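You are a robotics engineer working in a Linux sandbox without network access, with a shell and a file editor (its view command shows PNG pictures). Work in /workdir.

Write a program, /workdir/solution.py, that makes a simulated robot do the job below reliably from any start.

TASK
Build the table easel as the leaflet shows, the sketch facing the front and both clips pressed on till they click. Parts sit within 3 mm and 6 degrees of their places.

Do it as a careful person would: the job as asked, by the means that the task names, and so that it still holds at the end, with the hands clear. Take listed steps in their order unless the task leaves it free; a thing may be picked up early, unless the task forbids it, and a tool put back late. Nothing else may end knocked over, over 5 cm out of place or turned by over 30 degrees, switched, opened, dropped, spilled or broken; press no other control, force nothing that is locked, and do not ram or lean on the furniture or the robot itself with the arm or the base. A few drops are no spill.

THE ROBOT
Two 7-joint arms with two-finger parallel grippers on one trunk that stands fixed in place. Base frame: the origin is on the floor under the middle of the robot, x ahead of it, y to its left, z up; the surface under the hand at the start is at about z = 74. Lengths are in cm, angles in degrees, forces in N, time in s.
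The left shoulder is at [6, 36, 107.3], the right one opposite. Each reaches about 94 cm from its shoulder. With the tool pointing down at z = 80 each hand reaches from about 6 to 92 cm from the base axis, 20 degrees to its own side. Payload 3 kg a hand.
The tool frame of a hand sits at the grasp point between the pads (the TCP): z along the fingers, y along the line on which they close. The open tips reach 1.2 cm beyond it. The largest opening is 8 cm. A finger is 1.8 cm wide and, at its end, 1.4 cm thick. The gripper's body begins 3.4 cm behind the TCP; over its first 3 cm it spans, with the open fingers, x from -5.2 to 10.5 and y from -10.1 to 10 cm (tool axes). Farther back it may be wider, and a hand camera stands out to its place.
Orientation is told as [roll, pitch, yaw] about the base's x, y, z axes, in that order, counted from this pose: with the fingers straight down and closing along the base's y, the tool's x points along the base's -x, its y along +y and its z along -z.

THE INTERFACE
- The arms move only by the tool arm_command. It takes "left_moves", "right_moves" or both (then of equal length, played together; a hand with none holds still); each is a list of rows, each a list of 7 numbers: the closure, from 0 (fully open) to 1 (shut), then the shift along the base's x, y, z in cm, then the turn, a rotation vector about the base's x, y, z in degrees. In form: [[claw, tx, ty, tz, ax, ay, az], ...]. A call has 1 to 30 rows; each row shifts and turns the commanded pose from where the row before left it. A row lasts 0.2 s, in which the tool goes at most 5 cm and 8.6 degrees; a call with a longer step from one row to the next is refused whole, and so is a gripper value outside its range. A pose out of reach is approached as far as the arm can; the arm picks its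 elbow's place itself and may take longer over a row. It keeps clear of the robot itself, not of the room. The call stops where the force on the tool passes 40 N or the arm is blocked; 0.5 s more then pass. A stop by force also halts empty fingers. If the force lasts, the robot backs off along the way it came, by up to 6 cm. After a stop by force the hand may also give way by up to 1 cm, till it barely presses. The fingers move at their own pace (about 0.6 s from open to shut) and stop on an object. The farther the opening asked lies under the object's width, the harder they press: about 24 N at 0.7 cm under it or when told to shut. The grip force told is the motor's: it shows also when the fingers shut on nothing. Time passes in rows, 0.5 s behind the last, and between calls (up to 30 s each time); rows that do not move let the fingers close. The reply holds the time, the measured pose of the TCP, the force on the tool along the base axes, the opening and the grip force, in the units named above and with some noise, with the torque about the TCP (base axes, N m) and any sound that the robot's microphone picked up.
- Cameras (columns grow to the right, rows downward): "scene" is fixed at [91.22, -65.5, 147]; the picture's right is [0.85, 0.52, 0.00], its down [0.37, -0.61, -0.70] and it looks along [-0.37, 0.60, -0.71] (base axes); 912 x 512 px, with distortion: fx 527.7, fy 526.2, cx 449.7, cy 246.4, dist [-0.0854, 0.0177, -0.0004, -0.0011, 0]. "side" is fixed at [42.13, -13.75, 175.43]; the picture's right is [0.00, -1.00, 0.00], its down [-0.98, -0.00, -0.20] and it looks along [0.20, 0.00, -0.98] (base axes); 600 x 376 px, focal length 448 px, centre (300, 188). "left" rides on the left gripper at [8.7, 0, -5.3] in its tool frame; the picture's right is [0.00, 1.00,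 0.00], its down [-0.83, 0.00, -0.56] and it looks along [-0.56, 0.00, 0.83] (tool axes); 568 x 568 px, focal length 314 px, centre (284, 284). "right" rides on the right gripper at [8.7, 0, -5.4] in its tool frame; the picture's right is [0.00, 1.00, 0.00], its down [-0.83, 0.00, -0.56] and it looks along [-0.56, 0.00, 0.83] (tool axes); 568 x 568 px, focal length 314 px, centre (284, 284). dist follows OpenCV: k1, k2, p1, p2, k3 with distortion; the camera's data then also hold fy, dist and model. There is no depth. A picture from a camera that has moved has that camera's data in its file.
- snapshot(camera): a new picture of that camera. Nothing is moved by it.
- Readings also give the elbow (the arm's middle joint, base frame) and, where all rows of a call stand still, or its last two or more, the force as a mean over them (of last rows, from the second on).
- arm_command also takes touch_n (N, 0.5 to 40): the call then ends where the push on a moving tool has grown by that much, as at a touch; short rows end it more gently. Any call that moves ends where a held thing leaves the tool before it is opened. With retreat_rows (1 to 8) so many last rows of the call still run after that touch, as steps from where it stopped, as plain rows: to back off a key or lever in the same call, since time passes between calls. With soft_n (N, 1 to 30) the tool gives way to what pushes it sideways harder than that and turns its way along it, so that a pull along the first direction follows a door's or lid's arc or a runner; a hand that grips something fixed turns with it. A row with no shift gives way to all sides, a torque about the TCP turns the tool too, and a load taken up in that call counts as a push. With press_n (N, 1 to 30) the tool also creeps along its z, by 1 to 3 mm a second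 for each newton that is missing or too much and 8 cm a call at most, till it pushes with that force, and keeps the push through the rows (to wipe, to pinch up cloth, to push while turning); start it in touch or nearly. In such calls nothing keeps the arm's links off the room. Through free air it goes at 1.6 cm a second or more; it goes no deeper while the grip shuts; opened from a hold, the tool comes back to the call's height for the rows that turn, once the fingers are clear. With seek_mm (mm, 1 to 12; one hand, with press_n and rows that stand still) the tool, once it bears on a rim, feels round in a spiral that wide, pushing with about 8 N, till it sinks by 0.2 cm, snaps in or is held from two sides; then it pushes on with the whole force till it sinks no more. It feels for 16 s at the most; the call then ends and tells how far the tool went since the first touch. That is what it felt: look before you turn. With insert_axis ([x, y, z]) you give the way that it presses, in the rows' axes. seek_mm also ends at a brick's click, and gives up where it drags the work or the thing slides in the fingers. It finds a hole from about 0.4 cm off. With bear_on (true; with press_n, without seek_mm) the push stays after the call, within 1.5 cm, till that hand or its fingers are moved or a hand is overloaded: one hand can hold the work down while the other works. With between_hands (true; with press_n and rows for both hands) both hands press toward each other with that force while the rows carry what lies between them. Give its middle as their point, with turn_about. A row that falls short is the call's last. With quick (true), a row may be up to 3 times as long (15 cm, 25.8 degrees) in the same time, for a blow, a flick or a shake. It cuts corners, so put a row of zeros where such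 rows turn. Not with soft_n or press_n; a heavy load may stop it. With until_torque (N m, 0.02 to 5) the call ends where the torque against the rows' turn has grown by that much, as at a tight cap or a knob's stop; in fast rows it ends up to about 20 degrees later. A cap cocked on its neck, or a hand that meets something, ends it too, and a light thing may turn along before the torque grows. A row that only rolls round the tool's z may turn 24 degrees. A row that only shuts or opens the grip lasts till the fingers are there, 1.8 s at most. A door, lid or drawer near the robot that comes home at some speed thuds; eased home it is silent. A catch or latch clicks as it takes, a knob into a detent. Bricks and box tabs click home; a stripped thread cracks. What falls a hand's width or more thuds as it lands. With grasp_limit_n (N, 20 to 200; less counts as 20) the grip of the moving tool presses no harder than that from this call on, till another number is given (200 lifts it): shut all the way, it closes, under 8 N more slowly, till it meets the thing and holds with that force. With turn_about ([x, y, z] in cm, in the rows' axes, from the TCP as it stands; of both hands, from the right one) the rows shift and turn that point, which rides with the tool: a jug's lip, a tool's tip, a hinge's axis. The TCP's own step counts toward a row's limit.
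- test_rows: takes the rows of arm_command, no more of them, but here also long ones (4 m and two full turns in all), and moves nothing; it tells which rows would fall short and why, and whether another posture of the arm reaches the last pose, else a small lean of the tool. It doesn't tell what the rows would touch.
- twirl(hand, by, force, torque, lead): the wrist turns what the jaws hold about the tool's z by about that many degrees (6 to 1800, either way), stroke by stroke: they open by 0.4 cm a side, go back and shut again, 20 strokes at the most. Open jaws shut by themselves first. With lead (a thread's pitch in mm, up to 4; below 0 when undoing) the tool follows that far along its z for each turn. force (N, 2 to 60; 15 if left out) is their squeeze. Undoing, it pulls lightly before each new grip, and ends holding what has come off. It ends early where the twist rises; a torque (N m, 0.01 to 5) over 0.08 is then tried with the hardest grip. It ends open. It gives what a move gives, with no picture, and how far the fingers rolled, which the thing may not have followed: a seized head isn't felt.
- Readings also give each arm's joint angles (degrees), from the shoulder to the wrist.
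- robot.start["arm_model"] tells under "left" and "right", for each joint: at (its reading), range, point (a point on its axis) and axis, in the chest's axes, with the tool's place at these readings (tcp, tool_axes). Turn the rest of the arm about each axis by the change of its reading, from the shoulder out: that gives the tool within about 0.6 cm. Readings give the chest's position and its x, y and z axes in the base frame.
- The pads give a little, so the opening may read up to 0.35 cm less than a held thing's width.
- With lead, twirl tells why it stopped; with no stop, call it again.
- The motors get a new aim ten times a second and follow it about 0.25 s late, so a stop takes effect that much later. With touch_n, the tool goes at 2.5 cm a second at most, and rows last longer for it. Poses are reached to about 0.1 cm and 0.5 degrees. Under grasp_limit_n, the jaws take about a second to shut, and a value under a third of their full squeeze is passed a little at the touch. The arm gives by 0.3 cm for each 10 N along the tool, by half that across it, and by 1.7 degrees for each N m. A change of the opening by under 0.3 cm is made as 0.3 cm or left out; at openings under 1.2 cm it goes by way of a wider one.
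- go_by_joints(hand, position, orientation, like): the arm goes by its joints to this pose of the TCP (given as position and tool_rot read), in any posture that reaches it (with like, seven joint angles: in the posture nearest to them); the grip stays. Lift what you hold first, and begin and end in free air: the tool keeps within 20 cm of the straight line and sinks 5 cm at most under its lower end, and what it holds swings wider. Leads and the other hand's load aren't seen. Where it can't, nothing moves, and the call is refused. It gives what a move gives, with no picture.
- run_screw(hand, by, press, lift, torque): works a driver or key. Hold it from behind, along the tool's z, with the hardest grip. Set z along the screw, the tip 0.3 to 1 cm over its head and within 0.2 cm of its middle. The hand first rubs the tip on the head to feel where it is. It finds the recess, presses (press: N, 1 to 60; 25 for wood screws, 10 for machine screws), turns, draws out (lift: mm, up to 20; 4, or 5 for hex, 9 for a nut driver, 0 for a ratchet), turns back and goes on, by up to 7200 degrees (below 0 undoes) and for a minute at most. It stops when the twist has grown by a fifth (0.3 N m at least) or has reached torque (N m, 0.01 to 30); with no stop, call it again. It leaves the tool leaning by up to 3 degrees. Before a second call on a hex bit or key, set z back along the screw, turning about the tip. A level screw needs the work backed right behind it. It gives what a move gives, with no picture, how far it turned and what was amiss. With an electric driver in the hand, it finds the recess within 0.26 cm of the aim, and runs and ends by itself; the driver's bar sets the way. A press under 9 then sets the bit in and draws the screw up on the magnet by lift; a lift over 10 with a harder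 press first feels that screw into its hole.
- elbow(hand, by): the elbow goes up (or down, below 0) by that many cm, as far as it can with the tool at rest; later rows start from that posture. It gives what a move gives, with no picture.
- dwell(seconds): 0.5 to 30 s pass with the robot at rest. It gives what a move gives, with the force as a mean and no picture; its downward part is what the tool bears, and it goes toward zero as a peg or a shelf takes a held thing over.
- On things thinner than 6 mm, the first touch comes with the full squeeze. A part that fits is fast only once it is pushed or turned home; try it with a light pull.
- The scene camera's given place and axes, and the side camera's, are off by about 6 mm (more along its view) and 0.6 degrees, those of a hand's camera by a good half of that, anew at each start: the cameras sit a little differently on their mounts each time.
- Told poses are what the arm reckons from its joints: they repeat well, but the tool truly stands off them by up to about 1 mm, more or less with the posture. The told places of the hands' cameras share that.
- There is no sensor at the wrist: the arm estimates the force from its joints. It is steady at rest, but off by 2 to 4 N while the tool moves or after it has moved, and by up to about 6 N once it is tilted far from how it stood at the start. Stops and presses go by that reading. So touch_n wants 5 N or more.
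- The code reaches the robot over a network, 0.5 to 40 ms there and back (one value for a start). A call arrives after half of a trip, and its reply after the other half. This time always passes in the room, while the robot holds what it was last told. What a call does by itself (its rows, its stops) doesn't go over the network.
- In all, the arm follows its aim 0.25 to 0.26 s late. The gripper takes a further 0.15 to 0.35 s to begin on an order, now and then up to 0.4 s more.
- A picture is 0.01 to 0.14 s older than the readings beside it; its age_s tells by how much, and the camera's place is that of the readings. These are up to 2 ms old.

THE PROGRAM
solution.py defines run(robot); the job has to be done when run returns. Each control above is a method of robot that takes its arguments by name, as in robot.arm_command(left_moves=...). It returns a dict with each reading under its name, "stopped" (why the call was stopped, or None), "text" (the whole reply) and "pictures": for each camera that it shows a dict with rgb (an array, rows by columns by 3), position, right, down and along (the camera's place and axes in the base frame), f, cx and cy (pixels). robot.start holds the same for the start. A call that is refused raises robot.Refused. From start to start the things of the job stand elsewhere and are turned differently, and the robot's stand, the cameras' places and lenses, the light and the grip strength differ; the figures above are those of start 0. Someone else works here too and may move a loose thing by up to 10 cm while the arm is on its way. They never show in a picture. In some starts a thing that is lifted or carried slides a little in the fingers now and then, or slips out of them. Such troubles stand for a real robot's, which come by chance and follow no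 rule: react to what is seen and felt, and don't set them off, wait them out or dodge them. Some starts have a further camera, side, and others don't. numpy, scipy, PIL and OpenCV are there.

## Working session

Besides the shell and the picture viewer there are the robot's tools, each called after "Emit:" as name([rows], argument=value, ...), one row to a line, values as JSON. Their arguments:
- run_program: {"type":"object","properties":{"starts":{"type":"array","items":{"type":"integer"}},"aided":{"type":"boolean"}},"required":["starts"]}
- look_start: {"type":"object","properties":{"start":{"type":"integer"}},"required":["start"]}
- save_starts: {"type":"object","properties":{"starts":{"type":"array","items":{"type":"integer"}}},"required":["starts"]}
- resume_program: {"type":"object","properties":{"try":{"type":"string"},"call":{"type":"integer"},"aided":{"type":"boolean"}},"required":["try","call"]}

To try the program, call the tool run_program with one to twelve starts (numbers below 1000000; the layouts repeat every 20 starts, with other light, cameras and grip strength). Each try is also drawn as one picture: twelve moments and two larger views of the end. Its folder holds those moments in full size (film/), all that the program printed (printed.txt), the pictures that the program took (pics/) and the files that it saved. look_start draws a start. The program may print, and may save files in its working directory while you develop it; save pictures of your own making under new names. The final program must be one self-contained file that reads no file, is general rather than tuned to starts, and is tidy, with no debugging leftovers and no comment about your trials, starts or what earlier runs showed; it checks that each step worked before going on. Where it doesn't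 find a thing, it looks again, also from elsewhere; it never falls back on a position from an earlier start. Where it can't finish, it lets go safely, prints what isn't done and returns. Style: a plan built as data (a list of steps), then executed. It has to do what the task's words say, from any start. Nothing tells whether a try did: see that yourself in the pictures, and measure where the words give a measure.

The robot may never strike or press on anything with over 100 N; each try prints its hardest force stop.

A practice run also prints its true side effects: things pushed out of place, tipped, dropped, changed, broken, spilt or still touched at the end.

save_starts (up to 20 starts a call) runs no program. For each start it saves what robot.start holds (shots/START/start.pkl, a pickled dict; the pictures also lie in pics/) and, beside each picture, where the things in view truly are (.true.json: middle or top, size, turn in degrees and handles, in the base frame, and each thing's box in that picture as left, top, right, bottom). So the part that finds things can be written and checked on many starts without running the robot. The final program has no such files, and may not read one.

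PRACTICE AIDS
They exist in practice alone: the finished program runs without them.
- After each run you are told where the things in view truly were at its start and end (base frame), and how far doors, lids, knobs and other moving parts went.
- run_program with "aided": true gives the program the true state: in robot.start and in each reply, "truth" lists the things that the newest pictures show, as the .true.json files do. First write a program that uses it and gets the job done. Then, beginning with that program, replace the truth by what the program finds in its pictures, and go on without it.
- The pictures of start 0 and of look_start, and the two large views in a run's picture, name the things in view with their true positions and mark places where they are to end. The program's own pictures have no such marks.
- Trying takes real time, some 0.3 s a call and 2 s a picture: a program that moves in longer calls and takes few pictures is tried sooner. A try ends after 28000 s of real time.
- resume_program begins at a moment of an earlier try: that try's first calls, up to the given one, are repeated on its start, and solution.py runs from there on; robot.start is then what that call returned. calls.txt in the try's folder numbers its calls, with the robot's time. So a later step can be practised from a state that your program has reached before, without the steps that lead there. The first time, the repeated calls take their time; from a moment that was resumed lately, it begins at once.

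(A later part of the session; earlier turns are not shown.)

```bash
cd /workdir; cat src/a_geometry.py src/b_parts.py
```

```text
"""Builds the table easel: sides, rails, ledge, board, clips and cup, in the leaflet's order.

The hand cameras find the parts by colour, then fit the edges of their models. Every part is
measured again in the fingers, against its seat, before it is put in, and checked afterwards.
Lengths are in cm and poses are 4 x 4 matrices.
"""
import contextlib
import functools
import itertools
from collections import Counter, namedtuple

import cv2
import numpy as np
from scipy import ndimage
from scipy.spatial import cKDTree
from scipy.spatial.distance import cdist
from scipy.spatial.transform import Rotation

# ---------------------------------------------------------------------------- poses

X, Y, Z = np.eye(3)
TOOL_DOWN = np.diag([-1.0, 1.0, -1.0])


def pose(position=(0, 0, 0), axes=np.eye(3)):
    result = np.eye(4)
    result[:3, :3], result[:3, 3] = axes, position
    return result


def turn(axis, degrees):
    return Rotation.from_rotvec(np.radians(degrees) * np.asarray(axis, float)).as_matrix()


def inverse(frame):
    return pose(-frame[:3, :3].T @ frame[:3, 3], frame[:3, :3].T)


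def apply(frame, points):
    return np.asarray(points, float) @ frame[:3, :3].T + frame[:3, 3]


def shifted(frame, shift):
    return pose(frame[:3, 3] + shift, frame[:3, :3])


def from_twist(twist):
    """Pose from a shift and a rotation vector in radians."""
    return pose(twist[:3], Rotation.from_rotvec(twist[3:]).as_matrix())


def to_twist(frame):
    return np.r_[frame[:3, 3], Rotation.from_matrix(frame[:3, :3]).as_rotvec()]


def rigid(frame):
    """The same pose, rid of the rounding errors that repeated products pile up."""
    return from_twist(to_twist(frame))


def difference(a, b):
    """Distance in cm and angle in degrees between two poses."""
    twist = to_twist(inverse(a) @ b)
    return np.linalg.norm(twist[:3]), np.degrees(np.linalg.norm(twist[3:]))


def unit(vector):
    return vector / np.maximum(np.linalg.norm(vector, axis=-1, keepdims=True), 1e-9)


# ---------------------------------------------------------------------------- solids

BLOCK_EDGES = [(i, i | bit) for bit in (1, 2, 4) for i in range(8) if not i & bit]
BLOCK_FACES = [[i for i in range(8) if bool(i & bit) == far] for bit in (4, 2, 1) for far in (False, True)]


def block(x, y, z):
    """The eight corners of a box with the given ranges."""
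    return np.array(list(itertools.product(x, y, z)), float)


def taper(x, y, z, top_x=None, top_y=None):
    """A block whose second z face has other ranges than its first."""
    corners = block(x, y, z)
    corners[1::2] = block(top_x or x, top_y or y, z)[1::2]
    return corners


def carved(x, y, height, pockets):
    """Blocks of a slab with pockets, each given as (x range, y range, height of its floor)."""
    blocks = []
    cuts = sorted({*x, *(v for pocket in pockets for v in pocket[0])})
    for strip in zip(cuts, cuts[1:]):
        start = y[0]
        for _, span, floor in sorted((p for p in pockets if p[0][0] < np.mean(strip) < p[0][1]),
                                     key=lambda p: p[1]):
            blocks += [block(strip, (start, span[0]), (0, height)), block(strip, span, (0, floor))]
            start = span[1]
        blocks.append(block(strip, (start, y[1]), (0, height)))
    return [b for b in blocks if np.ptp(b, axis=0).min() > 1e-6]


def around(middle, width):
    return middle - width / 2, middle + width / 2


class Solid:
    """A union of convex blocks."""

    def __init__(self, blocks):
        self.blocks = np.array(blocks)
        faces = self.blocks[:, BLOCK_FACES]
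        normals = unit(np.cross(faces[:, :, 3] - faces[:, :, 0], faces[:, :, 2] - faces[:, :, 1]))
        outward = faces.mean(2) - self.blocks.mean(1)[:, None]
        self.normals = normals * np.sign((normals * outward).sum(-1, keepdims=True))
        self.offsets = (self.normals * faces.mean(2)).sum(-1)
        self.corners = self.blocks.reshape(-1, 3)
        self.low, self.high = self.corners.min(0), self.corners.max(0)
        self.middle = (self.low + self.high) / 2
        self.radius = np.linalg.norm(self.high - self.low) / 2

    def distance(self, points):
        """A lower bound of each point's distance from the solid, negative inside."""
        beyond = np.asarray(points) @ self.normals.reshape(-1, 3).T - self.offsets.ravel()
        return beyond.reshape(*beyond.shape[:-1], *self.offsets.shape).max(-1).min(-1)

    def hit(self, origin, rays):
        """Where each ray first enters the solid, in lengths of that ray."""
        slope = rays @ self.normals.reshape(-1, 3).T
        slope[np.abs(slope) < 1e-9] = 1e-9
        at = (self.offsets.ravel() - self.normals.reshape(-1, 3) @ origin) / slope
        enter = np.where(slope < 0, at, -np.inf).reshape(len(rays), -1, 6).max(-1)
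        leave = np.where(slope > 0, at, np.inf).reshape(len(rays), -1, 6).min(-1)
        return np.where((leave - enter > 5e-4) & (enter > 0), enter, np.inf).min(-1)

    def skin(self, spacing):
        """Points on the outer surface and their normals."""
        points, normals = [], []
        for corners, face_normals in zip(self.blocks, self.normals):
            for face, normal in zip(BLOCK_FACES, face_normals):
                a, b, c, d = corners[face]
                u, v = ((np.arange(n) + 0.5) / n for n in
                        np.ceil(np.linalg.norm([b - a, c - a], axis=1) / spacing))
                u, v = (w.reshape(-1, 1) for w in np.meshgrid(u, v))
                grid = (a * (1 - u) + b * u) * (1 - v) + (c * (1 - u) + d * u) * v
                grid = grid[self.distance(grid + 0.01 * normal) > 0]
                points.append(grid)
                normals.append(np.tile(normal, (len(grid), 1)))
        return np.vstack(points), np.vstack(normals)

    def creases(self):
        """The straight edges of the surface, as pairs of ends."""
        angles = (np.arange(16) + 0.3) * np.pi / 8
        lines = {}
        for corners in self.blocks:
            for i, j in BLOCK_EDGES:
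                way = unit(corners[j] - corners[i])
                length = np.linalg.norm(corners[j] - corners[i])
                cuts = np.unique(np.clip((self.corners - corners[i]) @ way, 0, length).round(5))
                u = unit(np.cross(way, np.eye(3)[np.abs(way).argmin()]))
                ring = 0.01 * (np.outer(np.cos(angles), u) + np.outer(np.sin(angles), np.cross(way, u)))
                for a, b in zip(cuts, cuts[1:]):
                    inside = (self.distance(corners[i] + way * (a + b) / 2 + ring) < 0).sum()
                    if inside not in (0, 7, 8, 9, 16):
                        at = corners[i] @ way
                        key = tuple(np.r_[way, corners[i] - at * way].round(4) + 0.0)
                        lines.setdefault(key, []).append([at + a, at + b])
        edges = []
        for key, spans in lines.items():
            merged = []
            for a, b in sorted(spans):
                if merged and a <= merged[-1][1] + 1e-3:
                    merged[-1][1] = max(merged[-1][1], b)
                else:
                    merged.append([a, b])
            edges += [np.array(key[3:]) + np.outer(span, key[:3]) for span in merged]
        return np.array(edges)

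    def outline(self, spacing):
        """Points along all edges and over the faces, for clearance tests."""
        edges = [np.linspace(a, b, int(np.linalg.norm(b - a) / spacing) + 2) for a, b in self.creases()]
        return np.vstack(edges + [self.skin(2 * spacing)[0]])


def flipped(blocks, height):
    return [b[[1, 0, 3, 2, 5, 4, 7, 6]] * (1, 1, -1) + (0, 0, height) for b in blocks]


def mirrored(blocks):
    return blocks + [b[[2, 3, 0, 1, 6, 7, 4, 5]] * (1, -1, 1) for b in blocks]


# ---------------------------------------------------------------------------- the kit

class Kind:
    """A sort of part. Its origin is under its middle; x runs to the easel's right, y to its back."""

    def __init__(self, name, colour, blocks, symmetry=1, sheet=None):
        self.name, self.colour, self.solid = name, colour, Solid(blocks)
        self.edges = self.solid.creases()
        self.skin, self.skin_normals = self.solid.skin(0.5)
        self.papered = np.zeros(len(self.skin), bool)
        if sheet is not None:
            self.edges = np.vstack([self.edges, sheet[[(0, 1), (1, 5), (5, 4), (4, 0)]]])
            self.papered = Solid([sheet]).distance(self.skin) < 0
        self.outline = self.solid.outline(0.5)
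        self.twins = [pose(axes=turn(Z, 360 * i / symmetry)) for i in range(symmetry)]


THICK = around(0, 0.9)
BASE = Kind("base", "red wood", carved(around(0, 24), around(0, 15), 2.0, [
    (around(-8.5, 1.0), around(0, 12.1), 0.8),
    (around(3.5, 1.0), around(0, 12.1), 0.8),
    (around(9.2, 3.7), around(3.0, 3.7), 0.8)]))
SIDE = Kind("side", "pale wood", [
    block(THICK, (-6, -5.5), (0, 4.3)),
    block(THICK, (-5.5, 3.6), (0, 3.6)),
    taper(THICK, (-2.35, 3.6), (3.6, 13.6), top_y=(0.4, 3.6)),
    taper(THICK, (0.4, 1.7), (13.6, 15), top_y=(0.785, 1.7)),
    block(THICK, (2.7, 3.6), (13.6, 15)),
    block(THICK, (3.6, 4.3), (0, 4.6)),
    block(THICK, (4.3, 5.3), (0, 3.2)),
    block(THICK, (5.3, 6), (0, 4.6))])
RAIL = Kind("rail", "pale wood", flipped(carved(around(0, 16), THICK, 2.8, [
    (around(x, 1.02), THICK, 1.4) for x in (-6, 6)]), 2.8), symmetry=2)
LEDGE = Kind("ledge", "red wood", flipped(carved(around(0, 19), around(0, 2.9), 1.6, [
    (around(x, 1.06), around(0, 2.9), 1.0) for x in (-6, 6)]), 1.6)
    + [b + (0, 0, 1.6) for b in carved(around(0, 19), (-1.45, 0.55), 0.7, [
        (around(0, 18.05), (-1.1, 0.2), 0.0)])])
BOARD = Kind("board", "brown wood", carved(around(0, 19), around(0, 0.6), 15.5, [
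    (around(x, 3.2), around(0, 0.6), 15.0) for x in (-5.5, 5.5)]),
    sheet=block(around(0, 17.1), (-0.33, -0.29), (1.05, 14.45)))
CLIP = Kind("clip", "red", flipped(carved(around(0, 3), around(0, 1.3), 2.6, [
    (around(0, 3), around(0, 0.7), 1.2)]), 2.6), symmetry=2)
CUP = Kind("cup", "blue", carved(around(0, 3.6), around(0, 3.6), 6.0, [
    (around(0, 3.1), around(0, 3.1), 0.3)]), symmetry=4)
RACK = Kind("rack", "dark wood", carved(around(0, 17), around(0, 25), 1.8, [
    *((around(x, 1.04), around(5, 12.2), 0.6) for x in (-4, 4)),
    *((around(0, 16.2), around(y, 1.04), 0.8) for y in (-5, -10))]))
HOLDER = Kind("holder", "dark wood", carved(around(0, 20), around(0, 12), 2.0, [
    (around(0, 19.2), around(4, 0.74), 0.5)]) + [block(around(0, 14), around(-3.2, 0.6), (2, 4))])

# What the stands are made to hold, and where.
STORED = {
    RACK: [(SIDE, pose((x, 5, 0.6))) for x in (-4, 4)] + [(RAIL, pose((0, y, 0.8))) for y in (-5, -10)],
    HOLDER: [(BOARD, pose((0, 4, 0.5)))] + [(CLIP, pose((x, -3.2, 2.6))) for x in (-4, 4)],
}
```

```bash
cd /workdir; cat src/c_view.py src/d_fit.py
```

```text
# ---------------------------------------------------------------------------- things and pictures

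TABLE = 74.0
# Shades of each material: logarithms of red to green, blue to green and brightness, against the table's.
SHADES = {
    "table": [(0, 0, 0), (0, 0, -0.6), (0.04, 0.02, 0.25)],
    "paper": [(0.18, 0.05, 0.7), (0.18, 0.03, 0.2), (0.17, 0.03, -0.5), (0.14, 0, -1.3)],
    "red wood": [(0.55, -0.15, -0.2), (0.48, -0.06, -0.1), (0.4, 0.02, 0.1), (0.32, 0.08, 0.35),
                 (0.55, -0.2, -1.0), (0.68, -0.2, -1.2), (0.45, -0.2, -1.3)],
    "pale wood": [(0.34, -0.18, 0.3), (0.36, -0.25, -0.1), (0.38, -0.33, -0.4), (0.36, -0.35, -0.9)],
    "brown wood": [(0.39, -0.12, 0), (0.4, -0.24, -0.6)],
    "dark wood": [(0.34, -0.05, -0.2), (0.35, -0.1, -0.6), (0.35, -0.2, -0.9), (0.33, -0.18, -1.3)],
    "red": [(0.62, 0.12, 0.3), (0.78, 0.08, 0.1), (0.93, 0.03, -0.1), (1.08, 0, -0.2), (1.25, -0.05, -0.3),
            (0.9, -0.15, -0.9), (1.08, -0.18, -1.0), (1.27, -0.2, -1.0)],
    "blue": [(-0.03, 0.27, -0.1), (-0.15, 0.38, -0.4), (-0.33, 0.47, -0.7), (-0.28, 0.32, -1.1), (-0.2, 0.17, -1.6)],
}
SHADE_SPREAD = np.float32([0.06, 0.06, 0.35])


class Thing:
    """One part and where it is believed to be: on its own, or in a hand."""

    def __init__(self, kind, frame):
        self.kind, self.frame, self.hand, self.grip = kind, frame, None, None

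    @property
    def pose(self):
        return self.hand.tool @ self.frame if self.hand else self.frame

    def middle(self):
        return apply(self.pose, self.kind.solid.middle)

    def pass_to(self, hand):
        self.frame, self.hand = inverse(hand.tool) @ self.pose if hand else self.pose, hand


GRIPPER = Solid([
    taper((-3.2, 3.2), (-10.3, 10.3), (-11, -3.4), top_x=(-2.1, 2.1)),
    block((-5.3, -2), (-1.6, 1.6), (-8.3, -4.5)),
    block((7.3, 11.2), (-1.4, 1.4), (-8.4, -4.4)),
    taper((2, 5), (-0.6, 0.6), (-10.2, -6.6), top_x=(7, 9)),
    block((-4.5, 4.5), (-4.5, 4.5), (-22, -11)),
    block((-3.2, 3.2), (-8.6, 8.6), (-16, -11))])
PALM = Solid([block((-2.2, 2.4), (-11, 11), (-6, -3.2))])


@functools.cache
def fingers(gap, margin=0.0):
    y, m = gap / 2, margin
    return Solid(mirrored([block((-0.9 - m, 0.9 + m), (y - m, y + 1.4 + m), (-1.0 - m, 1.2 + m)),
                           taper((-1.05 - m, 1.05 + m), (y + 1.0 - m, y + 2.6 + m), (-3.6, -1.0),
                                 top_x=(-0.9 - m, 0.9 + m), top_y=(y + 0.6 - m, y + 1.5 + m))]))


def camera_pose(picture):
    axes = np.c_[picture["right"], picture["down"], picture["along"]]
    return pose(picture["position"], Rotation.from_matrix(axes).as_matrix())


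class View:
    """A picture from a hand's camera."""

    def __init__(self, picture, hand):
        self.hand, self.f = hand, picture["f"]
        self.centre = np.array([picture["cx"], picture["cy"]]) - 0.5
        self.rgb = np.asarray(picture["rgb"], np.float32)
        self.tool = camera_pose(picture) @ inverse(hand.told_mount)
        self.partner_tool = hand.partner.tool
        self.fingers, self.partner_fingers = (fingers(round(each.gap, 1), 0.12) for each in (hand, hand.partner))
        logs = np.log(cv2.GaussianBlur(self.rgb, (0, 0), 0.8) + 8)
        self.shades = logs @ np.float32([[1, 0, 1 / 3], [-1, -1, 1 / 3], [0, 1, 1 / 3]])
        self.likenesses = None

    def camera(self):
        return self.tool @ self.hand.mount

    def project(self, points):
        return self.centre + self.f * points[..., :2] / np.maximum(points[..., 2:], 0.5)

    def rays(self, pixels):
        return np.concatenate([(pixels - self.centre) / self.f, np.ones_like(pixels[..., :1])], axis=-1)

    def contains(self, pixels, border=5):
        return ((pixels > border) & (pixels < np.array(self.rgb.shape[1::-1]) - 1 - border)).all(-1)

    def likeness(self, colour):
        """How much each pixel looks like this material, from 0 to 1."""
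        if self.likenesses is None:
            shades = ((self.shades - self.hand.table_shade) / SHADE_SPREAD).reshape(-1, 3)
            square, odds = (shades * shades) @ np.ones(3, np.float32), {}
            for name, typical in SHADES.items():
                nearest = np.min([t @ t - shades @ (2 * t) for t in np.float32(typical) / SHADE_SPREAD], axis=0)
                odds[name] = (1 + (square + nearest).reshape(self.rgb.shape[:2]) / 5) ** -4
            best = np.max(list(odds.values()), axis=0) + 1e-3
            self.likenesses = {name: value / best for name, value in odds.items()}
        return self.likenesses[colour]

    def edges_near(self, pixels, normals, reach, colour, inside):
        """The offsets and strengths of the strongest edges on the line across each point."""
        steps = np.arange(-reach - 3, reach + 4)
        lines = pixels[:, None] + steps[:, None] * normals[:, None]
        along = (normals @ [[0, 1], [-1, 0]])[:, None]
        profile = sum(sample(self.rgb, lines + k * along) for k in (-1.5, 0, 1.5)) / 3
        slope = np.linalg.norm(profile[:, 3:-1] - profile[:, 1:-3], axis=-1)
        before, here, after = slope[:, :-2], slope[:, 1:-1], slope[:, 2:]
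        peak = (here >= before) & (here > after) & self.contains(lines[:, 3:-3], 1)
        offsets = steps[3:-3] + 0.5 * (before - after) / np.minimum(before - 2 * here + after, -1e-3) * peak
        contrast = (here / (8 + 0.08 * np.linalg.norm(profile[:, 3:-3], axis=-1))) ** 2
        like = sample(self.likeness(colour), lines)
        strengths = peak * contrast / (1 + contrast)
        for side, within in zip((like[:, :-6] + like[:, 1:-5], like[:, 5:-1] + like[:, 6:]), inside):
            strengths = strengths * np.where(within[:, None], 0.3 + 0.35 * side, 1 - 0.15 * side)
        best = np.argsort(-strengths, axis=1)[:, :3 + reach // 4]
        return np.take_along_axis(offsets, best, 1), np.take_along_axis(strengths, best, 1)


def sample(image, pixels):
    """The image's values at a two-dimensional array of pixel places."""
    return cv2.remap(image, pixels.astype(np.float32), None, cv2.INTER_LINEAR)


def first_hit(solids, rays):
    """Where rays from the camera first meet one of these solids, each given with its pose in the camera."""
    first, ways = np.full(len(rays), np.inf), unit(rays)
    for solid, frame in solids:
        centre = apply(frame, solid.middle)
        near = centre @ centre - (ways @ centre) ** 2 < solid.radius ** 2
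        if near.any():
            first[near] = np.minimum(first[near], solid.hit(inverse(frame)[:3, 3], rays[near] @ frame[:3, :3]))
    return first


# ---------------------------------------------------------------------------- fitting edges

class Unknown:
    """A small motion of something about a frame, with the value and the spread expected of it."""

    def __init__(self, frame, shift, degrees, expected=np.zeros(6), start=np.zeros(6)):
        self.frame, self.expected, self.twist = frame, expected, start
        self.spread = np.r_[np.broadcast_to(shift, 3), np.radians(np.broadcast_to(degrees, 3))]

    def motion(self):
        return self.frame @ from_twist(self.twist) @ inverse(self.frame)


def at_rest(thing, shift, degrees):
    """A part may have slid and turned on what it stands on; a thin one may lean in its slot."""
    if np.abs(thing.pose[2, :3]).max() < 0.985:
        return loose(thing, shift, degrees)
    if thing.pose[2, 2] < 0.5:
        return Unknown(pose(thing.middle()), (shift, shift, 0.05), (0.3, 0.3, degrees))
    leaning = np.where(thing.kind.solid.high[1::-1] < 0.7, min(degrees, 2), 0.12)
    return Unknown(thing.pose, (shift, shift, 0.04), (*leaning, degrees))


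def in_fingers(thing, shift, degrees, start=np.zeros(6)):
    """A part may slide along the pads and turn about their middle, but it stays flat against them."""
    pads = pose(0.3 * Z)
    flat = to_twist(inverse(thing.frame @ thing.grip.tool @ pads) @ pads) * (0, 1, 0, 1, 0, 1)
    return Unknown(pads, (shift, 0.04, shift), (0.4, degrees, 0.4), flat + start, start)


def in_seat(thing, seat):
    """A part has a little play about its seat. The sides can lean, and the upper parts sway with them."""
    back = min((to_twist(inverse(thing.pose) @ seat @ twin) for twin in thing.kind.twins), key=np.linalg.norm)
    sway = 0.05 + 0.02 * (seat[2, 3] - TABLE) * (thing.kind is not SIDE)
    return Unknown(thing.pose, (sway, 0.06, 0.04), (0.4, 2.0 if thing.kind is SIDE else 0.4, 0.4), back)


def loose(thing, shift, degrees):
    return Unknown(pose(thing.middle(), thing.pose[:3, :3]), shift, degrees)


class Fit:
    """Moves things, and if asked the cameras, till their edges lie on those of the pictures.

    `unknowns` maps each thing, hand (for its camera's mount) or view (for the arm's error in
    that picture) to an Unknown. Things that ride on another one name it in `carried`.
    """

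    def __init__(self, views, unknowns, scene, carried=None):
        self.views, self.unknowns, self.carried = views, unknowns, carried or {}
        self.things = [key for key in unknowns if isinstance(key, Thing)]
        self.things += [thing for thing in self.carried if thing not in unknowns]
        self.scene = list(dict.fromkeys(self.things + list(scene)))
        self.columns = {key: slice(6 * i, 6 * i + 6) for i, key in enumerate(unknowns)}
        self.spread = np.concatenate([u.spread for u in unknowns.values()] + [[]])

    def motion(self, key):
        return self.unknowns[key].motion() if key in self.unknowns else np.eye(4)

    def frames(self, view):
        """The tool's frame and the world's, as this view's camera has them."""
        tool = inverse(self.motion(view.hand) @ view.hand.mount)
        return tool, tool @ inverse(view.tool @ self.motion(view))

    def parent(self, thing, view):
        """The frame in which a thing's pose is kept, as this view's camera has it."""
        tool, world = self.frames(view)
        if thing.hand:
            return tool if thing.hand is view.hand else world @ view.partner_tool
        return world @ self.motion(self.carried.get(thing))

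    def seen_pose(self, thing, view):
        return self.parent(thing, view) @ self.motion(thing) @ thing.frame

    def slopes(self, thing, view, points, pull):
        """How each unknown moves the picture of these points along `pull`."""
        tool, world = self.frames(view)
        movers = [(thing, self.parent(thing, view), 1), (view.hand, tool, -1)]
        if thing.hand is not view.hand:
            movers += [(view, tool, -1), (self.carried.get(thing), world, 1)]
        slopes = np.zeros((len(points), len(self.spread)))
        for key, parent, sign in movers:
            if key in self.unknowns:
                frame = parent @ self.unknowns[key].frame
                arm = points - apply(frame, self.unknowns[key].twist[:3])
                slopes[:, self.columns[key]] = sign * np.c_[pull @ frame[:3, :3],
                                                            np.cross(arm, pull) @ frame[:3, :3]]
        return slopes

    def hiders(self, view):
        tool, world = self.frames(view)
        return [(thing.kind.solid, self.seen_pose(thing, view)) for thing in self.scene] + [
            (PALM, tool), (view.fingers, tool), (GRIPPER, world @ view.partner_tool),
            (view.partner_fingers, world @ view.partner_tool)]

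    def visible(self, view, points):
        """Which of these points, given in the camera's frame, are in the picture and not hidden."""
        keep = (points[:, 2] > 2) & view.contains(view.project(points))
        keep[keep] = first_hit(self.hiders(view), points[keep]) > 0.997
        return keep

    def samples(self, view, thing, spacing):
        """Visible points on a thing's edges: place, pixel, edge normal in the picture, edge number."""
        ends = apply(self.seen_pose(thing, view), thing.kind.edges)
        numbers = np.flatnonzero(ends[:, :, 2].max(1) > 2)
        ends = ends[numbers]
        lengths = np.linalg.norm(np.diff(view.project(ends), axis=1)[:, 0], axis=1)
        counts = np.clip((lengths - 2) / spacing, 0, 60).round().astype(int)
        edge = np.repeat(np.arange(len(ends)), counts)
        part = (np.arange(len(edge)) - np.repeat(counts.cumsum() - counts, counts) + 1) / (counts[edge] + 1)
        way = ends[edge, 1] - ends[edge, 0]
        points = ends[edge, 0] + part[:, None] * way
        pixels = view.project(points)
        along = unit(view.project(points + 1e-3 * way) - pixels)
        keep = self.visible(view, points)
        return points[keep], pixels[keep], along[keep] @ [[0, 1], [-1, 0]], numbers[edge[keep]]

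    def measure(self, reach, spacing, apart):
        """For every edge point: its slopes, and the offsets and strengths of the picture's edges near it."""
        rows = []
        for view in self.views:
            for thing in self.things:
                points, pixels, normals, edges = self.samples(view, thing, spacing)
                keep = uncrowded(pixels, normals, apart)
                points, pixels, normals, edges = points[keep], pixels[keep], normals[keep], edges[keep]
                if len(points) < 3:
                    continue
                pull = np.c_[normals, -(normals * points[:, :2]).sum(1) / points[:, 2]] * view.f / points[:, 2:]
                frame = self.seen_pose(thing, view)
                inside = [np.isfinite(thing.kind.solid.hit(
                    inverse(frame)[:3, 3], view.rays(pixels + side * normals) @ frame[:3, :3])) for side in (-2, 2)]
                offsets, strengths = view.edges_near(pixels, normals, reach, thing.kind.colour, inside)
                rows.append(dict(view=view, thing=thing, pixels=pixels, normals=normals, edges=edges,
                                 offsets=offsets, strengths=strengths, scale=np.linalg.norm(pull, axis=1),
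                                 slopes=self.slopes(thing, view, points, pull)))
        self.rows = rows
        if not rows:
            return None
        return [np.concatenate([row[name] for row in rows]) for name in ("slopes", "offsets", "strengths")]

    def twists(self):
        return np.concatenate([u.twist for u in self.unknowns.values()])

    def step(self, change):
        for key, unknown in self.unknowns.items():
            unknown.twist = unknown.twist + change[self.columns[key]]

    def settle(self, data, change, widths):
        """Robust least squares from `change` on, each point drawn to its best edge nearby."""
        slopes, offsets, strengths = data
        rows = np.arange(len(slopes))
        twists = np.concatenate([u.twist - u.expected for u in self.unknowns.values()])
        for width in widths:
            misses = offsets - (slopes @ change)[:, None]
            weights = strengths * np.exp(-0.5 * (misses / width) ** 2)
            best = weights.argmax(1)
            weight = weights[rows, best] / max(width, 1.0) ** 2
            normal = (slopes.T * weight) @ slopes + np.diag(self.spread ** -2)
            change = np.linalg.solve(normal, slopes.T @ (weight * offsets[rows, best]) - twists / self.spread ** 2)
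        self.normal = normal
        return change, weights[rows, best].sum() - 0.5 * (((twists + change) / self.spread) ** 2).sum()

    def search(self, reach):
        """Tries many motions within the expected spread and takes the best."""
        data = self.measure(reach, 7, 0)
        if data is None:
            return self
        slopes, offsets, strengths = data
        width = max(1.5, reach / 9)
        table = (strengths[:, :, None] * np.exp(
            -0.5 * ((offsets[:, :, None] - np.arange(-reach - 1, reach + 2)) / width) ** 2)).max(1)
        table[:, [0, -1]] = 0
        trials = np.random.default_rng(0).normal(size=(2500, len(self.spread))) * self.spread
        trials[0] = 0
        cells = np.clip(np.rint(trials @ slopes.T) + reach + 1, 0, 2 * reach + 2).astype(int)
        scores = table[np.arange(len(table)), cells].sum(1)
        seeds = trials[np.r_[0, np.argsort(-scores)[:14]]]
        widths = np.geomspace(1.5 * width, 1.1, 8)
        self.step(max((self.settle(data, seed, widths) for seed in seeds), key=lambda found: found[1])[0])
        return self

    def refine(self, rounds=((6, 2.5), (4, 1.2))):
        for reach, width in rounds:
            data = self.measure(reach, 4, 3.5)
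            if data is not None:
                self.step(self.settle(data, np.zeros(len(self.spread)), np.geomspace(width, 0.8, 5))[0])
        return self

    def support(self):
        """For each thing, the share of its edge points that the pictures confirm, and their number."""
        self.measure(4, 4, 3.5)
        result = {}
        for thing in self.things:
            found = [(row["strengths"] * (np.abs(row["offsets"]) < 1.2)).max(1) > 0.25
                     for row in self.rows if row["thing"] is thing]
            found = np.concatenate(found) if found else np.zeros(0)
            result[thing] = (found.sum() / max(len(found), 1), len(found))
        return result

    def colouring(self, thing):
        """How well the pictures show a thing's own colours on its faces, from 0 to 1."""
        kind, total, weight = thing.kind, 0.0, 1e-9
        for view in self.views:
            frame = self.seen_pose(thing, view)
            points = apply(frame, kind.skin)
            area = -(kind.skin_normals @ frame[:3, :3].T * unit(points)).sum(1) / (points ** 2).sum(1)
            keep = np.flatnonzero(area > 0)
            keep = keep[self.visible(view, points[keep])]
            if len(keep):
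                own, paper = (sample(view.likeness(colour), view.project(points[keep])[None])[0]
                              for colour in (kind.colour, "paper"))
                total += np.where(kind.papered[keep], paper, own) @ area[keep]
                weight += area[keep].sum()
        return total / weight

    def quality(self, thing):
        share, count = self.support()[thing]
        return share * count / (count + 4) * self.colouring(thing)

    def commit(self):
        for thing in self.things:
            thing.frame = rigid(self.motion(self.carried.get(thing)) @ self.motion(thing) @ thing.frame)
        for key, unknown in self.unknowns.items():
            if isinstance(key, View):
                key.tool = key.tool @ unknown.motion()
            elif not isinstance(key, Thing):
                key.mount = unknown.motion() @ key.mount
            unknown.twist = np.zeros(6)
        return self


def uncrowded(pixels, normals, apart):
    """Leaves out the points that have another, parallel edge so near that the two blur together."""
    keep = np.ones(len(pixels), bool)
    if apart and len(pixels):
        i, j = cKDTree(pixels).query_pairs(apart + 1.5, output_type="ndarray").T
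        across = np.abs(((pixels[i] - pixels[j]) * normals[i]).sum(1))
        crowded = (np.abs((normals[i] * normals[j]).sum(1)) > 0.9) & (across > 0.7) & (across < apart)
        keep[i[crowded]] = keep[j[crowded]] = False
    return keep
```

```bash
cd /workdir; cat src/e_find.py src/f_arm.py src/g_room.py
```

```text
# ---------------------------------------------------------------------------- finding things

CELL = 0.4
FACES_UP = [np.eye(3), turn(X, 90), turn(X, -90), turn(X, 180), turn(Y, 90), turn(Y, -90)]


def table_shade(views):
    """The table's shade in one camera: that of the greenest part of what lies before the robot."""
    cells = np.array(list(itertools.product(range(40, 90), range(-35, 35), [TABLE])))
    shades = []
    for view in views:
        points = apply(inverse(view.camera()), cells)
        shades.append(sample(view.shades, view.project(points[Fit([], {}, []).visible(view, points)])[None])[0])
    shades = np.vstack(shades)
    shade = np.median(shades[shades[:, 0] < np.percentile(shades[:, 0], 30)], axis=0)
    return np.median(shades[np.abs(shades - shade)[:, :2].max(1) < 0.07], axis=0)


def resting(kind):
    """The different ways in which a part can lie on a level top, each with its middle over the origin."""
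    ways = []
    for axes in FACES_UP:
        size = np.abs(axes) @ (kind.solid.high - kind.solid.low)
        same = any(np.allclose(axes[2] @ twin[:3, :3], way[2, :3]) for way in ways for twin in kind.twins)
        if size[2] < 4 * size[:2].min() and not same:
            ways.append(pose(Z * size[2] / 2 - axes @ kind.solid.middle, axes))
    return ways


def apart(kind, a, b):
    """How far a part's corners lie apart in two poses; a turn that leaves it looking the same doesn't count."""
    corners = block(*zip(kind.solid.low, kind.solid.high))
    return min(np.linalg.norm(apply(a @ twin, corners) - apply(b, corners), axis=1).max() for twin in kind.twins)


def nearest_twin(kind, a, b):
    """Of the turns that leave a part looking the same, the one that takes pose a nearest to b."""
    return min(kind.twins, key=lambda twin: difference(a @ twin, b)[1])


def crowded(thing, scene, share):
    """Whether more than this share of a thing would lie in the bulk of another one."""
    for other in scene:
        points = apply(inverse(other.pose) @ thing.pose, thing.kind.skin[::7])
        if other.hand is None and (other.kind.solid.distance(points) < 0.05).mean() > share:
            return True
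    return False


class Chart:
    """What several pictures show on level planes over the table, as far as no known thing hides it."""

    def __init__(self, views, scene, x=(18, 116), y=(-70, 62)):
        self.views, self.scene = views, scene
        self.cells = np.stack(np.meshgrid(np.arange(*x, CELL), np.arange(*y, CELL), [0.0], indexing="ij"), -1)[:, :, 0]
        self.depths = []
        for view in views:
            pixels = np.stack(np.meshgrid(*(np.arange(0.0, n, 4) for n in view.rgb.shape[1::-1])), -1)
            depth = first_hit(Fit([], {}, scene).hiders(view), view.rays(pixels).reshape(-1, 3))
            depth = np.minimum(depth, 500).reshape(pixels.shape[:2]).astype(np.float32)
            self.depths.append(cv2.erode(depth, np.ones((3, 3))))

    def agreed(self, colour, height):
        """How well the pictures agree that each cell at this height is of this material.

        Bare table speaks more against it than another colour does, which may be something in front.
        """
        logs, count = -0.5, 0.25
        for view, depth in zip(self.views, self.depths):
            points = apply(inverse(view.camera()), self.cells + Z * height)
            pixels = view.project(points)
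            seen = view.contains(pixels) & (points[..., 2] > 2) & (points[..., 2] < sample(depth, pixels / 4) + 1)
            likeness = np.maximum(view.likeness(colour), 0.3 - 0.22 * view.likeness("table"))
            logs, count = logs + seen * sample(np.log(likeness), pixels), count + seen
        return np.exp(logs / count)

    def guesses(self, kind, ways, floors, count):
        """The poses at which the part's footprint best matches its colour."""
        found = []
        for way, floor in itertools.product(ways, floors):
            middle = apply(way, kind.solid.middle)
            layer = self.agreed(kind.colour, floor + middle[2]).astype(np.float32)
            half = int((kind.solid.radius + 2) / CELL)
            for yaw in range(0, 360, 4):
                placed = pose(axes=turn(Z, yaw)) @ way
                scores = cv2.filter2D(layer, -1, footprint(kind, placed, half), borderType=cv2.BORDER_REPLICATE)
                peaks = np.argwhere((scores == cv2.dilate(scores, np.ones((7, 7)))) & (scores > 0.12))
                for i, j in sorted(peaks, key=lambda at: -scores[tuple(at)])[:4]:
                    found.append((scores[i, j], shifted(placed, self.cells[i, j] + Z * floor)))
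        best = []
        for _, frame in sorted(found, key=lambda entry: -entry[0]):
            if (all(apart(kind, frame, other) > 0.25 * kind.solid.radius for other in best)
                    and not crowded(Thing(kind, frame), self.scene, 0.3)):
                best.append(frame)
            if len(best) == count:
                break
        return best

    def backdrop(self):
        """Points that fill the leaflets leaning at the back, the wall's distance, and the bare table's cells."""
        patches, _ = ndimage.label(ndimage.binary_erosion(self.agreed("table", TABLE) > 0.62))
        central = patches[:, np.abs(self.cells[0, :, 1]) < 25]
        bare = np.isin(patches, np.flatnonzero(np.bincount(central.ravel()) * CELL ** 2 > 20)) & (patches > 0)
        pale = cv2.blur(np.float32(self.agreed("paper", TABLE) > 0.4), (5, 11)) > 0.5
        xs, ys = self.cells[:, 0, 0], self.cells[0, :, 1]
        rows = np.flatnonzero(bare.sum(0) * CELL > 5)
        fronts = np.full(len(ys), np.inf)
        for row in rows:
            ground = np.flatnonzero(bare[:, row])
            behind = np.flatnonzero(pale[:, row] & (xs > xs[ground[5]] + 25))
            fronts[row] = xs[behind[0] if len(behind) else ground[-1]]
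        wall = np.percentile(fronts[rows], 92)
        fronts = ndimage.minimum_filter(ndimage.grey_opening(ndimage.median_filter(fronts, 7), 31), 9) - 0.6
        points = [(x, y, TABLE + z) for y, front in zip(ys[::4], fronts[::4]) if front < wall - 5
                  for z in np.arange(0, 29, 1.6) for x in np.arange(front + z / 1.65, min(front + 22, wall), 2.5)]
        return np.reshape(points, (-1, 3)), wall, self.cells[bare][:, :2]


def footprint(kind, frame, half):
    """Weights for matching: positive under the part, negative in a ring around it."""
    under = np.zeros((2 * half + 1,) * 2, np.uint8)
    for corners in apply(frame, kind.solid.blocks):
        hull = cv2.convexHull(np.rint(16 * (corners[:, 1::-1] / CELL + half)).astype(np.int32))
        cv2.fillConvexPoly(under, hull, 1, shift=4)
    away = cv2.distanceTransform(1 - under, cv2.DIST_L2, 3) * CELL
    ring = (away > 0.5) & (away < 1.8)
    return np.float32(under / under.sum() - ring / ring.sum())


def mount_error(hand, cm, degrees):
    return Unknown(pose(hand.mount[:3, 3]), cm, degrees)


def pixels_for(cm, thing, views):
    """How many pixels this length takes up at the thing, in the nearest picture."""
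    return int(np.clip(max(cm * v.f / np.linalg.norm(v.camera()[:3, 3] - thing.middle()) for v in views), 8, 30))


def recognise(kind, guesses, views, scene, load=(), hands=(), askew=False):
    """Fits a part with its load at each guessed pose; gives the best quality and its fit.

    The cameras of the given hands are adjusted too. A part that may be askew is free to tip and rise.
    """
    best = 0.0, None
    for frame in guesses:
        thing = Thing(kind, frame)
        if askew:
            for cm, degrees in ((1.0, 10), (0.6, 6)):
                Fit(views, {thing: loose(thing, cm, degrees)}, scene).search(30).refine().commit()
        unknowns = {thing: (loose if askew else at_rest)(thing, 0.7, min(15, 30 / kind.solid.radius))}
        unknowns.update({hand: mount_error(hand, 0.35, 0.3) for hand in hands})
        riders = {Thing(rider, frame @ seat): thing for rider, seat in load}
        fit = Fit(views, unknowns, scene, riders).search(pixels_for(2.2, thing, views)).refine()
        best = max(best, (fit.quality(thing), fit), key=lambda entry: entry[0])
    return best


# ---------------------------------------------------------------------------- arms

WIDEST = 8.0
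EASY_POSTURE = np.array([10.0, 10.0, 0.0, 115.0, 0.0, 55.0, -45.0])


class Trouble(Exception):
    """A step did not go as planned."""


def reading_pose(reading, name):
    axes = Rotation.from_euler("xyz", reading[name + "_tool_rot"], degrees=True).as_matrix()
    return pose(reading[name + "_position"], axes @ TOOL_DOWN)


def between(a, b, part):
    """The pose that lies this part of the way from a to b."""
    spin = Rotation.from_matrix(b[:3, :3] @ a[:3, :3].T).as_rotvec()
    return pose(a[:3, 3] + part * (b[:3, 3] - a[:3, 3]), Rotation.from_rotvec(part * spin).as_matrix() @ a[:3, :3])


def divided(path, cm, degrees):
    """The path after its first pose, in steps no longer than these."""
    steps = []
    for a, b in zip(path, path[1:]):
        far, angle = difference(a, b)
        count = int(max(far / cm, angle / degrees)) + 1
        steps += [between(a, b, (i + 1) / count) for i in range(count)]
    return steps


class Chain:
    """The joints of one arm. Works on many postures at once."""

    def __init__(self, model, chest):
        self.at = np.array(model["at"])
        self.low, self.high = np.array(model["range"]).T
        self.points = apply(chest, model["point"])
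        self.axes = unit(np.array(model["axis"]) @ chest[:3, :3].T)
        self.tool = chest @ pose(model["tcp"], Rotation.from_matrix(np.transpose(model["tool_axes"])).as_matrix())

    def forward(self, postures):
        """Tool poses, and a point and the axis of every joint."""
        angles = np.radians(postures - self.at)
        frame = np.tile(np.eye(4), (len(angles), 1, 1))
        points, axes = [], []
        for angle, point, axis in zip(angles.T, self.points, self.axes):
            points.append(frame[:, :3, :3] @ point + frame[:, :3, 3])
            axes.append(frame[:, :3, :3] @ axis)
            joint = np.tile(np.eye(4), (len(angles), 1, 1))
            joint[:, :3, :3] = Rotation.from_rotvec(angle[:, None] * axis).as_matrix()
            joint[:, :3, 3] = point - joint[:, :3, :3] @ point
            frame = frame @ joint
        return frame @ self.tool, np.stack(points, 1), np.stack(axes, 1)

    def solve(self, targets, seeds=None, margin=7.0):
        """Postures with the elbow up for these tool poses, and which of them are reached."""
        targets = np.asarray(targets)
        low, high = self.low + margin, self.high - margin
        low[3] = 38.0
        postures = self.guess(targets) if seeds is None else np.array(seeds, float)
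        for step in range(40):
            postures = np.clip(postures, low, high)
            tools, points, axes = self.forward(postures)
            spin = Rotation.from_matrix(targets[:, :3, :3] @ tools[:, :3, :3].transpose(0, 2, 1)).as_rotvec()
            miss = np.c_[targets[:, :3, 3] - tools[:, :3, 3], 25 * spin]
            size = np.linalg.norm(miss, axis=1)
            if size.max() < 0.02 and step > 3:
                break
            slopes = np.concatenate([np.cross(axes, tools[:, None, :3, 3] - points), 25 * axes], axis=2)
            drift = np.radians(EASY_POSTURE - postures) * (0, 0, 0.2, 0, 0, 0, 0) * (step < 25)
            wanted = miss * np.minimum(1, 15 / (size + 1e-9))[:, None] - np.einsum("nj,njk->nk", drift, slopes)
            normal = slopes.transpose(0, 2, 1) @ slopes + 3 * np.eye(6)
            postures = postures + np.degrees(drift + (slopes @ np.linalg.solve(normal, wanted[:, :, None]))[:, :, 0])
        return postures, size < 0.15

    def guess(self, targets):
        """The easy posture, swung toward each target and with the hand rolled to suit it."""
        postures = np.tile(EASY_POSTURE, (len(targets), 1))
        way = targets[:, :3, 3] - 20 * targets[:, :3, 2] - self.points[0]
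        postures[:, 0] = np.degrees(np.arctan2(way[:, 1], way[:, 0])) * np.sign(self.axes[0, 2])
        tools, _, axes = self.forward(postures)
        spin = Rotation.from_matrix(targets[:, :3, :3] @ tools[:, :3, :3].transpose(0, 2, 1)).as_quat()
        roll = 2 * np.degrees(np.arctan2((spin[:, :3] * axes[:, 6]).sum(1), spin[:, 3]))
        postures[:, 6] += (roll + 180) % 360 - 180
        return postures


class Hand:
    """One arm with its gripper and camera."""

    def __init__(self, robot, name, readings):
        self.robot, self.name, self.readings = robot, name, readings
        chest = pose(readings["chest position"], np.transpose(readings["chest axes"]))
        self.chain = Chain(readings["arm_model"][name], chest)
        self.outward = np.sign(self.chain.points[0, 1])
        picture = robot.snapshot(camera=name)["pictures"][name]
        self.told_mount = inverse(self.tool) @ camera_pose(picture)
        self.mount = self.told_mount.copy()
        self.closure = max(0.0, 1 - self.gap / WIDEST)
        self.aim = self.tool
        self.partner = self.table_shade = None
        self.clicked = False

    @property
    def tool(self):
        return reading_pose(self.readings, self.name)

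    @property
    def gap(self):
        return self.readings[self.name + "_finger_gap"]

    @property
    def posture(self):
        return np.array(self.readings[self.name + "_joint angles"])

    @property
    def force(self):
        return np.array(self.readings[self.name + "_wrist_force"])

    def call(self, control, **arguments):
        reply = getattr(self.robot, control)(**arguments)
        self.readings.update(reply)
        self.clicked |= "click" in reply["text"].lower()
        if sounds(reply):
            note("heard", sounds(reply), [k for k in reply if not k.startswith(("left", "right", "chest"))])
        return reply

    def rows(self, path):
        rows = []
        for a, b in zip([self.aim] + path, path):
            spin = Rotation.from_matrix(b[:3, :3] @ a[:3, :3].T).as_rotvec(degrees=True)
            rows.append([float(v) for v in (self.closure, *(b[:3, 3] - a[:3, 3]), *spin)])
        return rows

    def move(self, *waypoints, pace=4.5, settle=0, **options):
        """Goes through these tool poses; tells whether a touch, if one was to be felt for, ended the move."""
        rows = self.rows(divided([self.aim, *waypoints], pace, 8.0) + [waypoints[-1]] * settle)
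        for first in range(0, len(rows), 30):
            reply = self.call("arm_command", **{self.name + "_moves": rows[first:first + 30]}, **options)
            if reply["stopped"]:
                break
        far, angle = difference(waypoints[-1], self.tool)
        self.aim = between(waypoints[-1], self.tool, 1 if reply["stopped"] or far > 0.4 or angle > 1.5 else 0.25)
        if reply["stopped"] and ("touch_n" not in options or "left the tool" in reply["stopped"]):
            raise Trouble(reply["stopped"])
        return bool(reply["stopped"])

    def creep(self, goal, touch_n=7):
        """A short, slow move that also makes up for what the arm has fallen short so far."""
        self.aim = self.tool
        return self.move(goal, pace=0.15, settle=1, touch_n=touch_n)

    def stay(self, rows=1, **options):
        reply = self.call("arm_command", **{self.name + "_moves": [[float(self.closure)] + [0.0] * 6] * rows}, **options)
        if options or reply["stopped"]:
            self.aim = self.tool
        return reply

    def open_to(self, gap):
        self.closure = float(np.clip(1 - gap / WIDEST, 0, 1))
        return self.stay()

    def look(self):
        return View(self.robot.snapshot(camera=self.name)["pictures"][self.name], self)

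    def tool_for_camera(self, position, pitch, yaw):
        """The tool pose with the camera at this place; at pitch 34 it looks straight down."""
        axes = turn(Z, yaw) @ turn(Y, pitch) @ TOOL_DOWN
        return pose(np.asarray(position, float) - axes @ self.mount[:3, 3], axes)


# ---------------------------------------------------------------------------- keeping clear

GRIPPER_POINTS = GRIPPER.outline(1.0)
BALL = 6.5
ROOMY = 1.5


def arm_balls(chain, posture):
    """The middles of balls that cover the wrist and the forearm."""
    (tool,), (points,), (axes,) = chain.forward(posture[None])
    wrist, forearm = points[4], unit(points[3] - points[4])
    spots = [wrist + along * forearm + across * axes[5] for along in (0, 9) for across in (-5, 0, 5)]
    return np.array(spots + [wrist + 18 * forearm, wrist + 27 * forearm, points[3], apply(tool, -20 * Z)])


def arm_points(chain, posture, tool, gap):
    """Points over a whole arm, for the other one to keep clear of."""
    ball = BALL * unit(Solid([block((-1, 1), (-1, 1), (-1, 1))]).skin(0.5)[0])
    return np.vstack([apply(tool, GRIPPER_POINTS), apply(tool, fingers(round(gap, 1)).corners),
                      *(middle + ball for middle in arm_balls(chain, posture))])


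class Room:
    """What a hand and its load must keep clear of: the table, the wall and a cloud of points."""

    def __init__(self, points, wall):
        self.points, self.wall = points, wall

    def plus(self, *clouds):
        return Room(np.vstack([self.points, *clouds]), self.wall)

    def clearance(self, solid, frame, enough=3.0):
        """The distance of a solid at this pose from everything, as far as it is less than enough."""
        corners = apply(frame, solid.corners)
        near = self.points
        for axis, low, high in zip((2, 1, 0), corners.min(0)[::-1] - enough, corners.max(0)[::-1] + enough):
            near = near[(near[:, axis] > low) & (near[:, axis] < high)]
        return min(corners[:, 2].min() - TABLE, self.wall - 1.5 - corners[:, 0].max(),
                   solid.distance(apply(inverse(frame), near)).min(initial=enough))

    def arm_clearance(self, chain, posture):
        balls = arm_balls(chain, posture)
        near = self.points[self.points[:, 2] > balls[:, 2].min() - BALL - 3]
        nearest = cdist(balls, near).min() if len(near) else np.inf
        return min(nearest, balls[:, 2].min() - TABLE, self.wall - balls[:, 0].max()) - BALL

    def spare(self, tool, gap, load=None):
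        """The clearances of the gripper's body, the fingers and the load: a solid and its pose in the tool."""
        return np.array([self.clearance(GRIPPER, tool), self.clearance(fingers(round(gap, 1)), tool),
                         self.clearance(load[0], tool @ load[1]) if load else 3])

    def way_out(self, tool, legs, gap, load=None):
        """Follows legs, each a direction and a length, and goes on along the last until there is room.

        Gives the cost of the way's narrowness and the poses at its bends and its end.
        """
        tightest, path = np.full(3, np.inf), []
        for direction, length in legs:
            last = len(path) == len(legs) - 1
            for far in np.arange(0, 24, 1.5) if last else np.arange(0, length, 1.5):
                spare = self.spare(shifted(tool, far * direction), gap, load)
                tightest = np.minimum(tightest, spare)
                if (tightest < (0.3, 0.12, -0.2)).any():
                    return np.inf, None
                if last and far >= length and spare.min() >= ROOMY:
                    cost = np.maximum((ROOMY, 0.45, -1) - tightest, 0) ** 2 @ (0.6, 6, 0)
                    return cost, path + [shifted(tool, far * direction)]
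            tool = shifted(tool, length * direction)
            path.append(tool)
        return np.inf, None

    def route(self, hand, goal, gap, load=None):
        """Tool poses along the lowest way to a goal that keeps clear, or None."""
        chain, start = hand.chain, hand.tool
        (last,), (reached,) = chain.solve([goal])
        if not reached:
            return None
        at_ends = [self.spare(end, gap, load) - 0.4 for end in (start, goal)]
        heights = (0, *np.arange(min(start[2, 3], goal[2, 3]) + 4, 130, 4))
        for margin, height in itertools.product((2.5, 1.0), heights):
            raised = [shifted(end, Z * max(height - end[2, 3], 0)) for end in (start, goal)]
            corners = [hand.posture, *chain.solve(raised, [hand.posture, last])[0], last]
            postures = np.vstack([np.linspace(a, b, int(np.abs(b - a).max() / 2) + 2)[1:]
                                  for a, b in zip(corners, corners[1:])])
            tools = chain.forward(postures)[0]
            needed = np.minimum(margin, np.minimum(*(
                spare + 0.1 * np.linalg.norm(tools[:, :3, 3] - end[:3, 3], axis=1)[:, None]
                for spare, end in zip(at_ends, (start, goal)))))
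            if all((self.spare(tool, gap, load) >= least).all() and self.arm_clearance(chain, posture) > 0
                   for tool, posture, least in zip(tools, postures, needed)):
                return thinned([start, *tools[:-1], goal])
        return None


def thinned(path):
    """As few of a path's poses as leave each step within one row."""
    kept = [path[0]]
    for here, after in zip(path[1:], path[2:]):
        far, angle = difference(kept[-1], after)
        if far > 4.2 or angle > 7.8:
            kept.append(here)
    return kept[1:] + [path[-1]]
```

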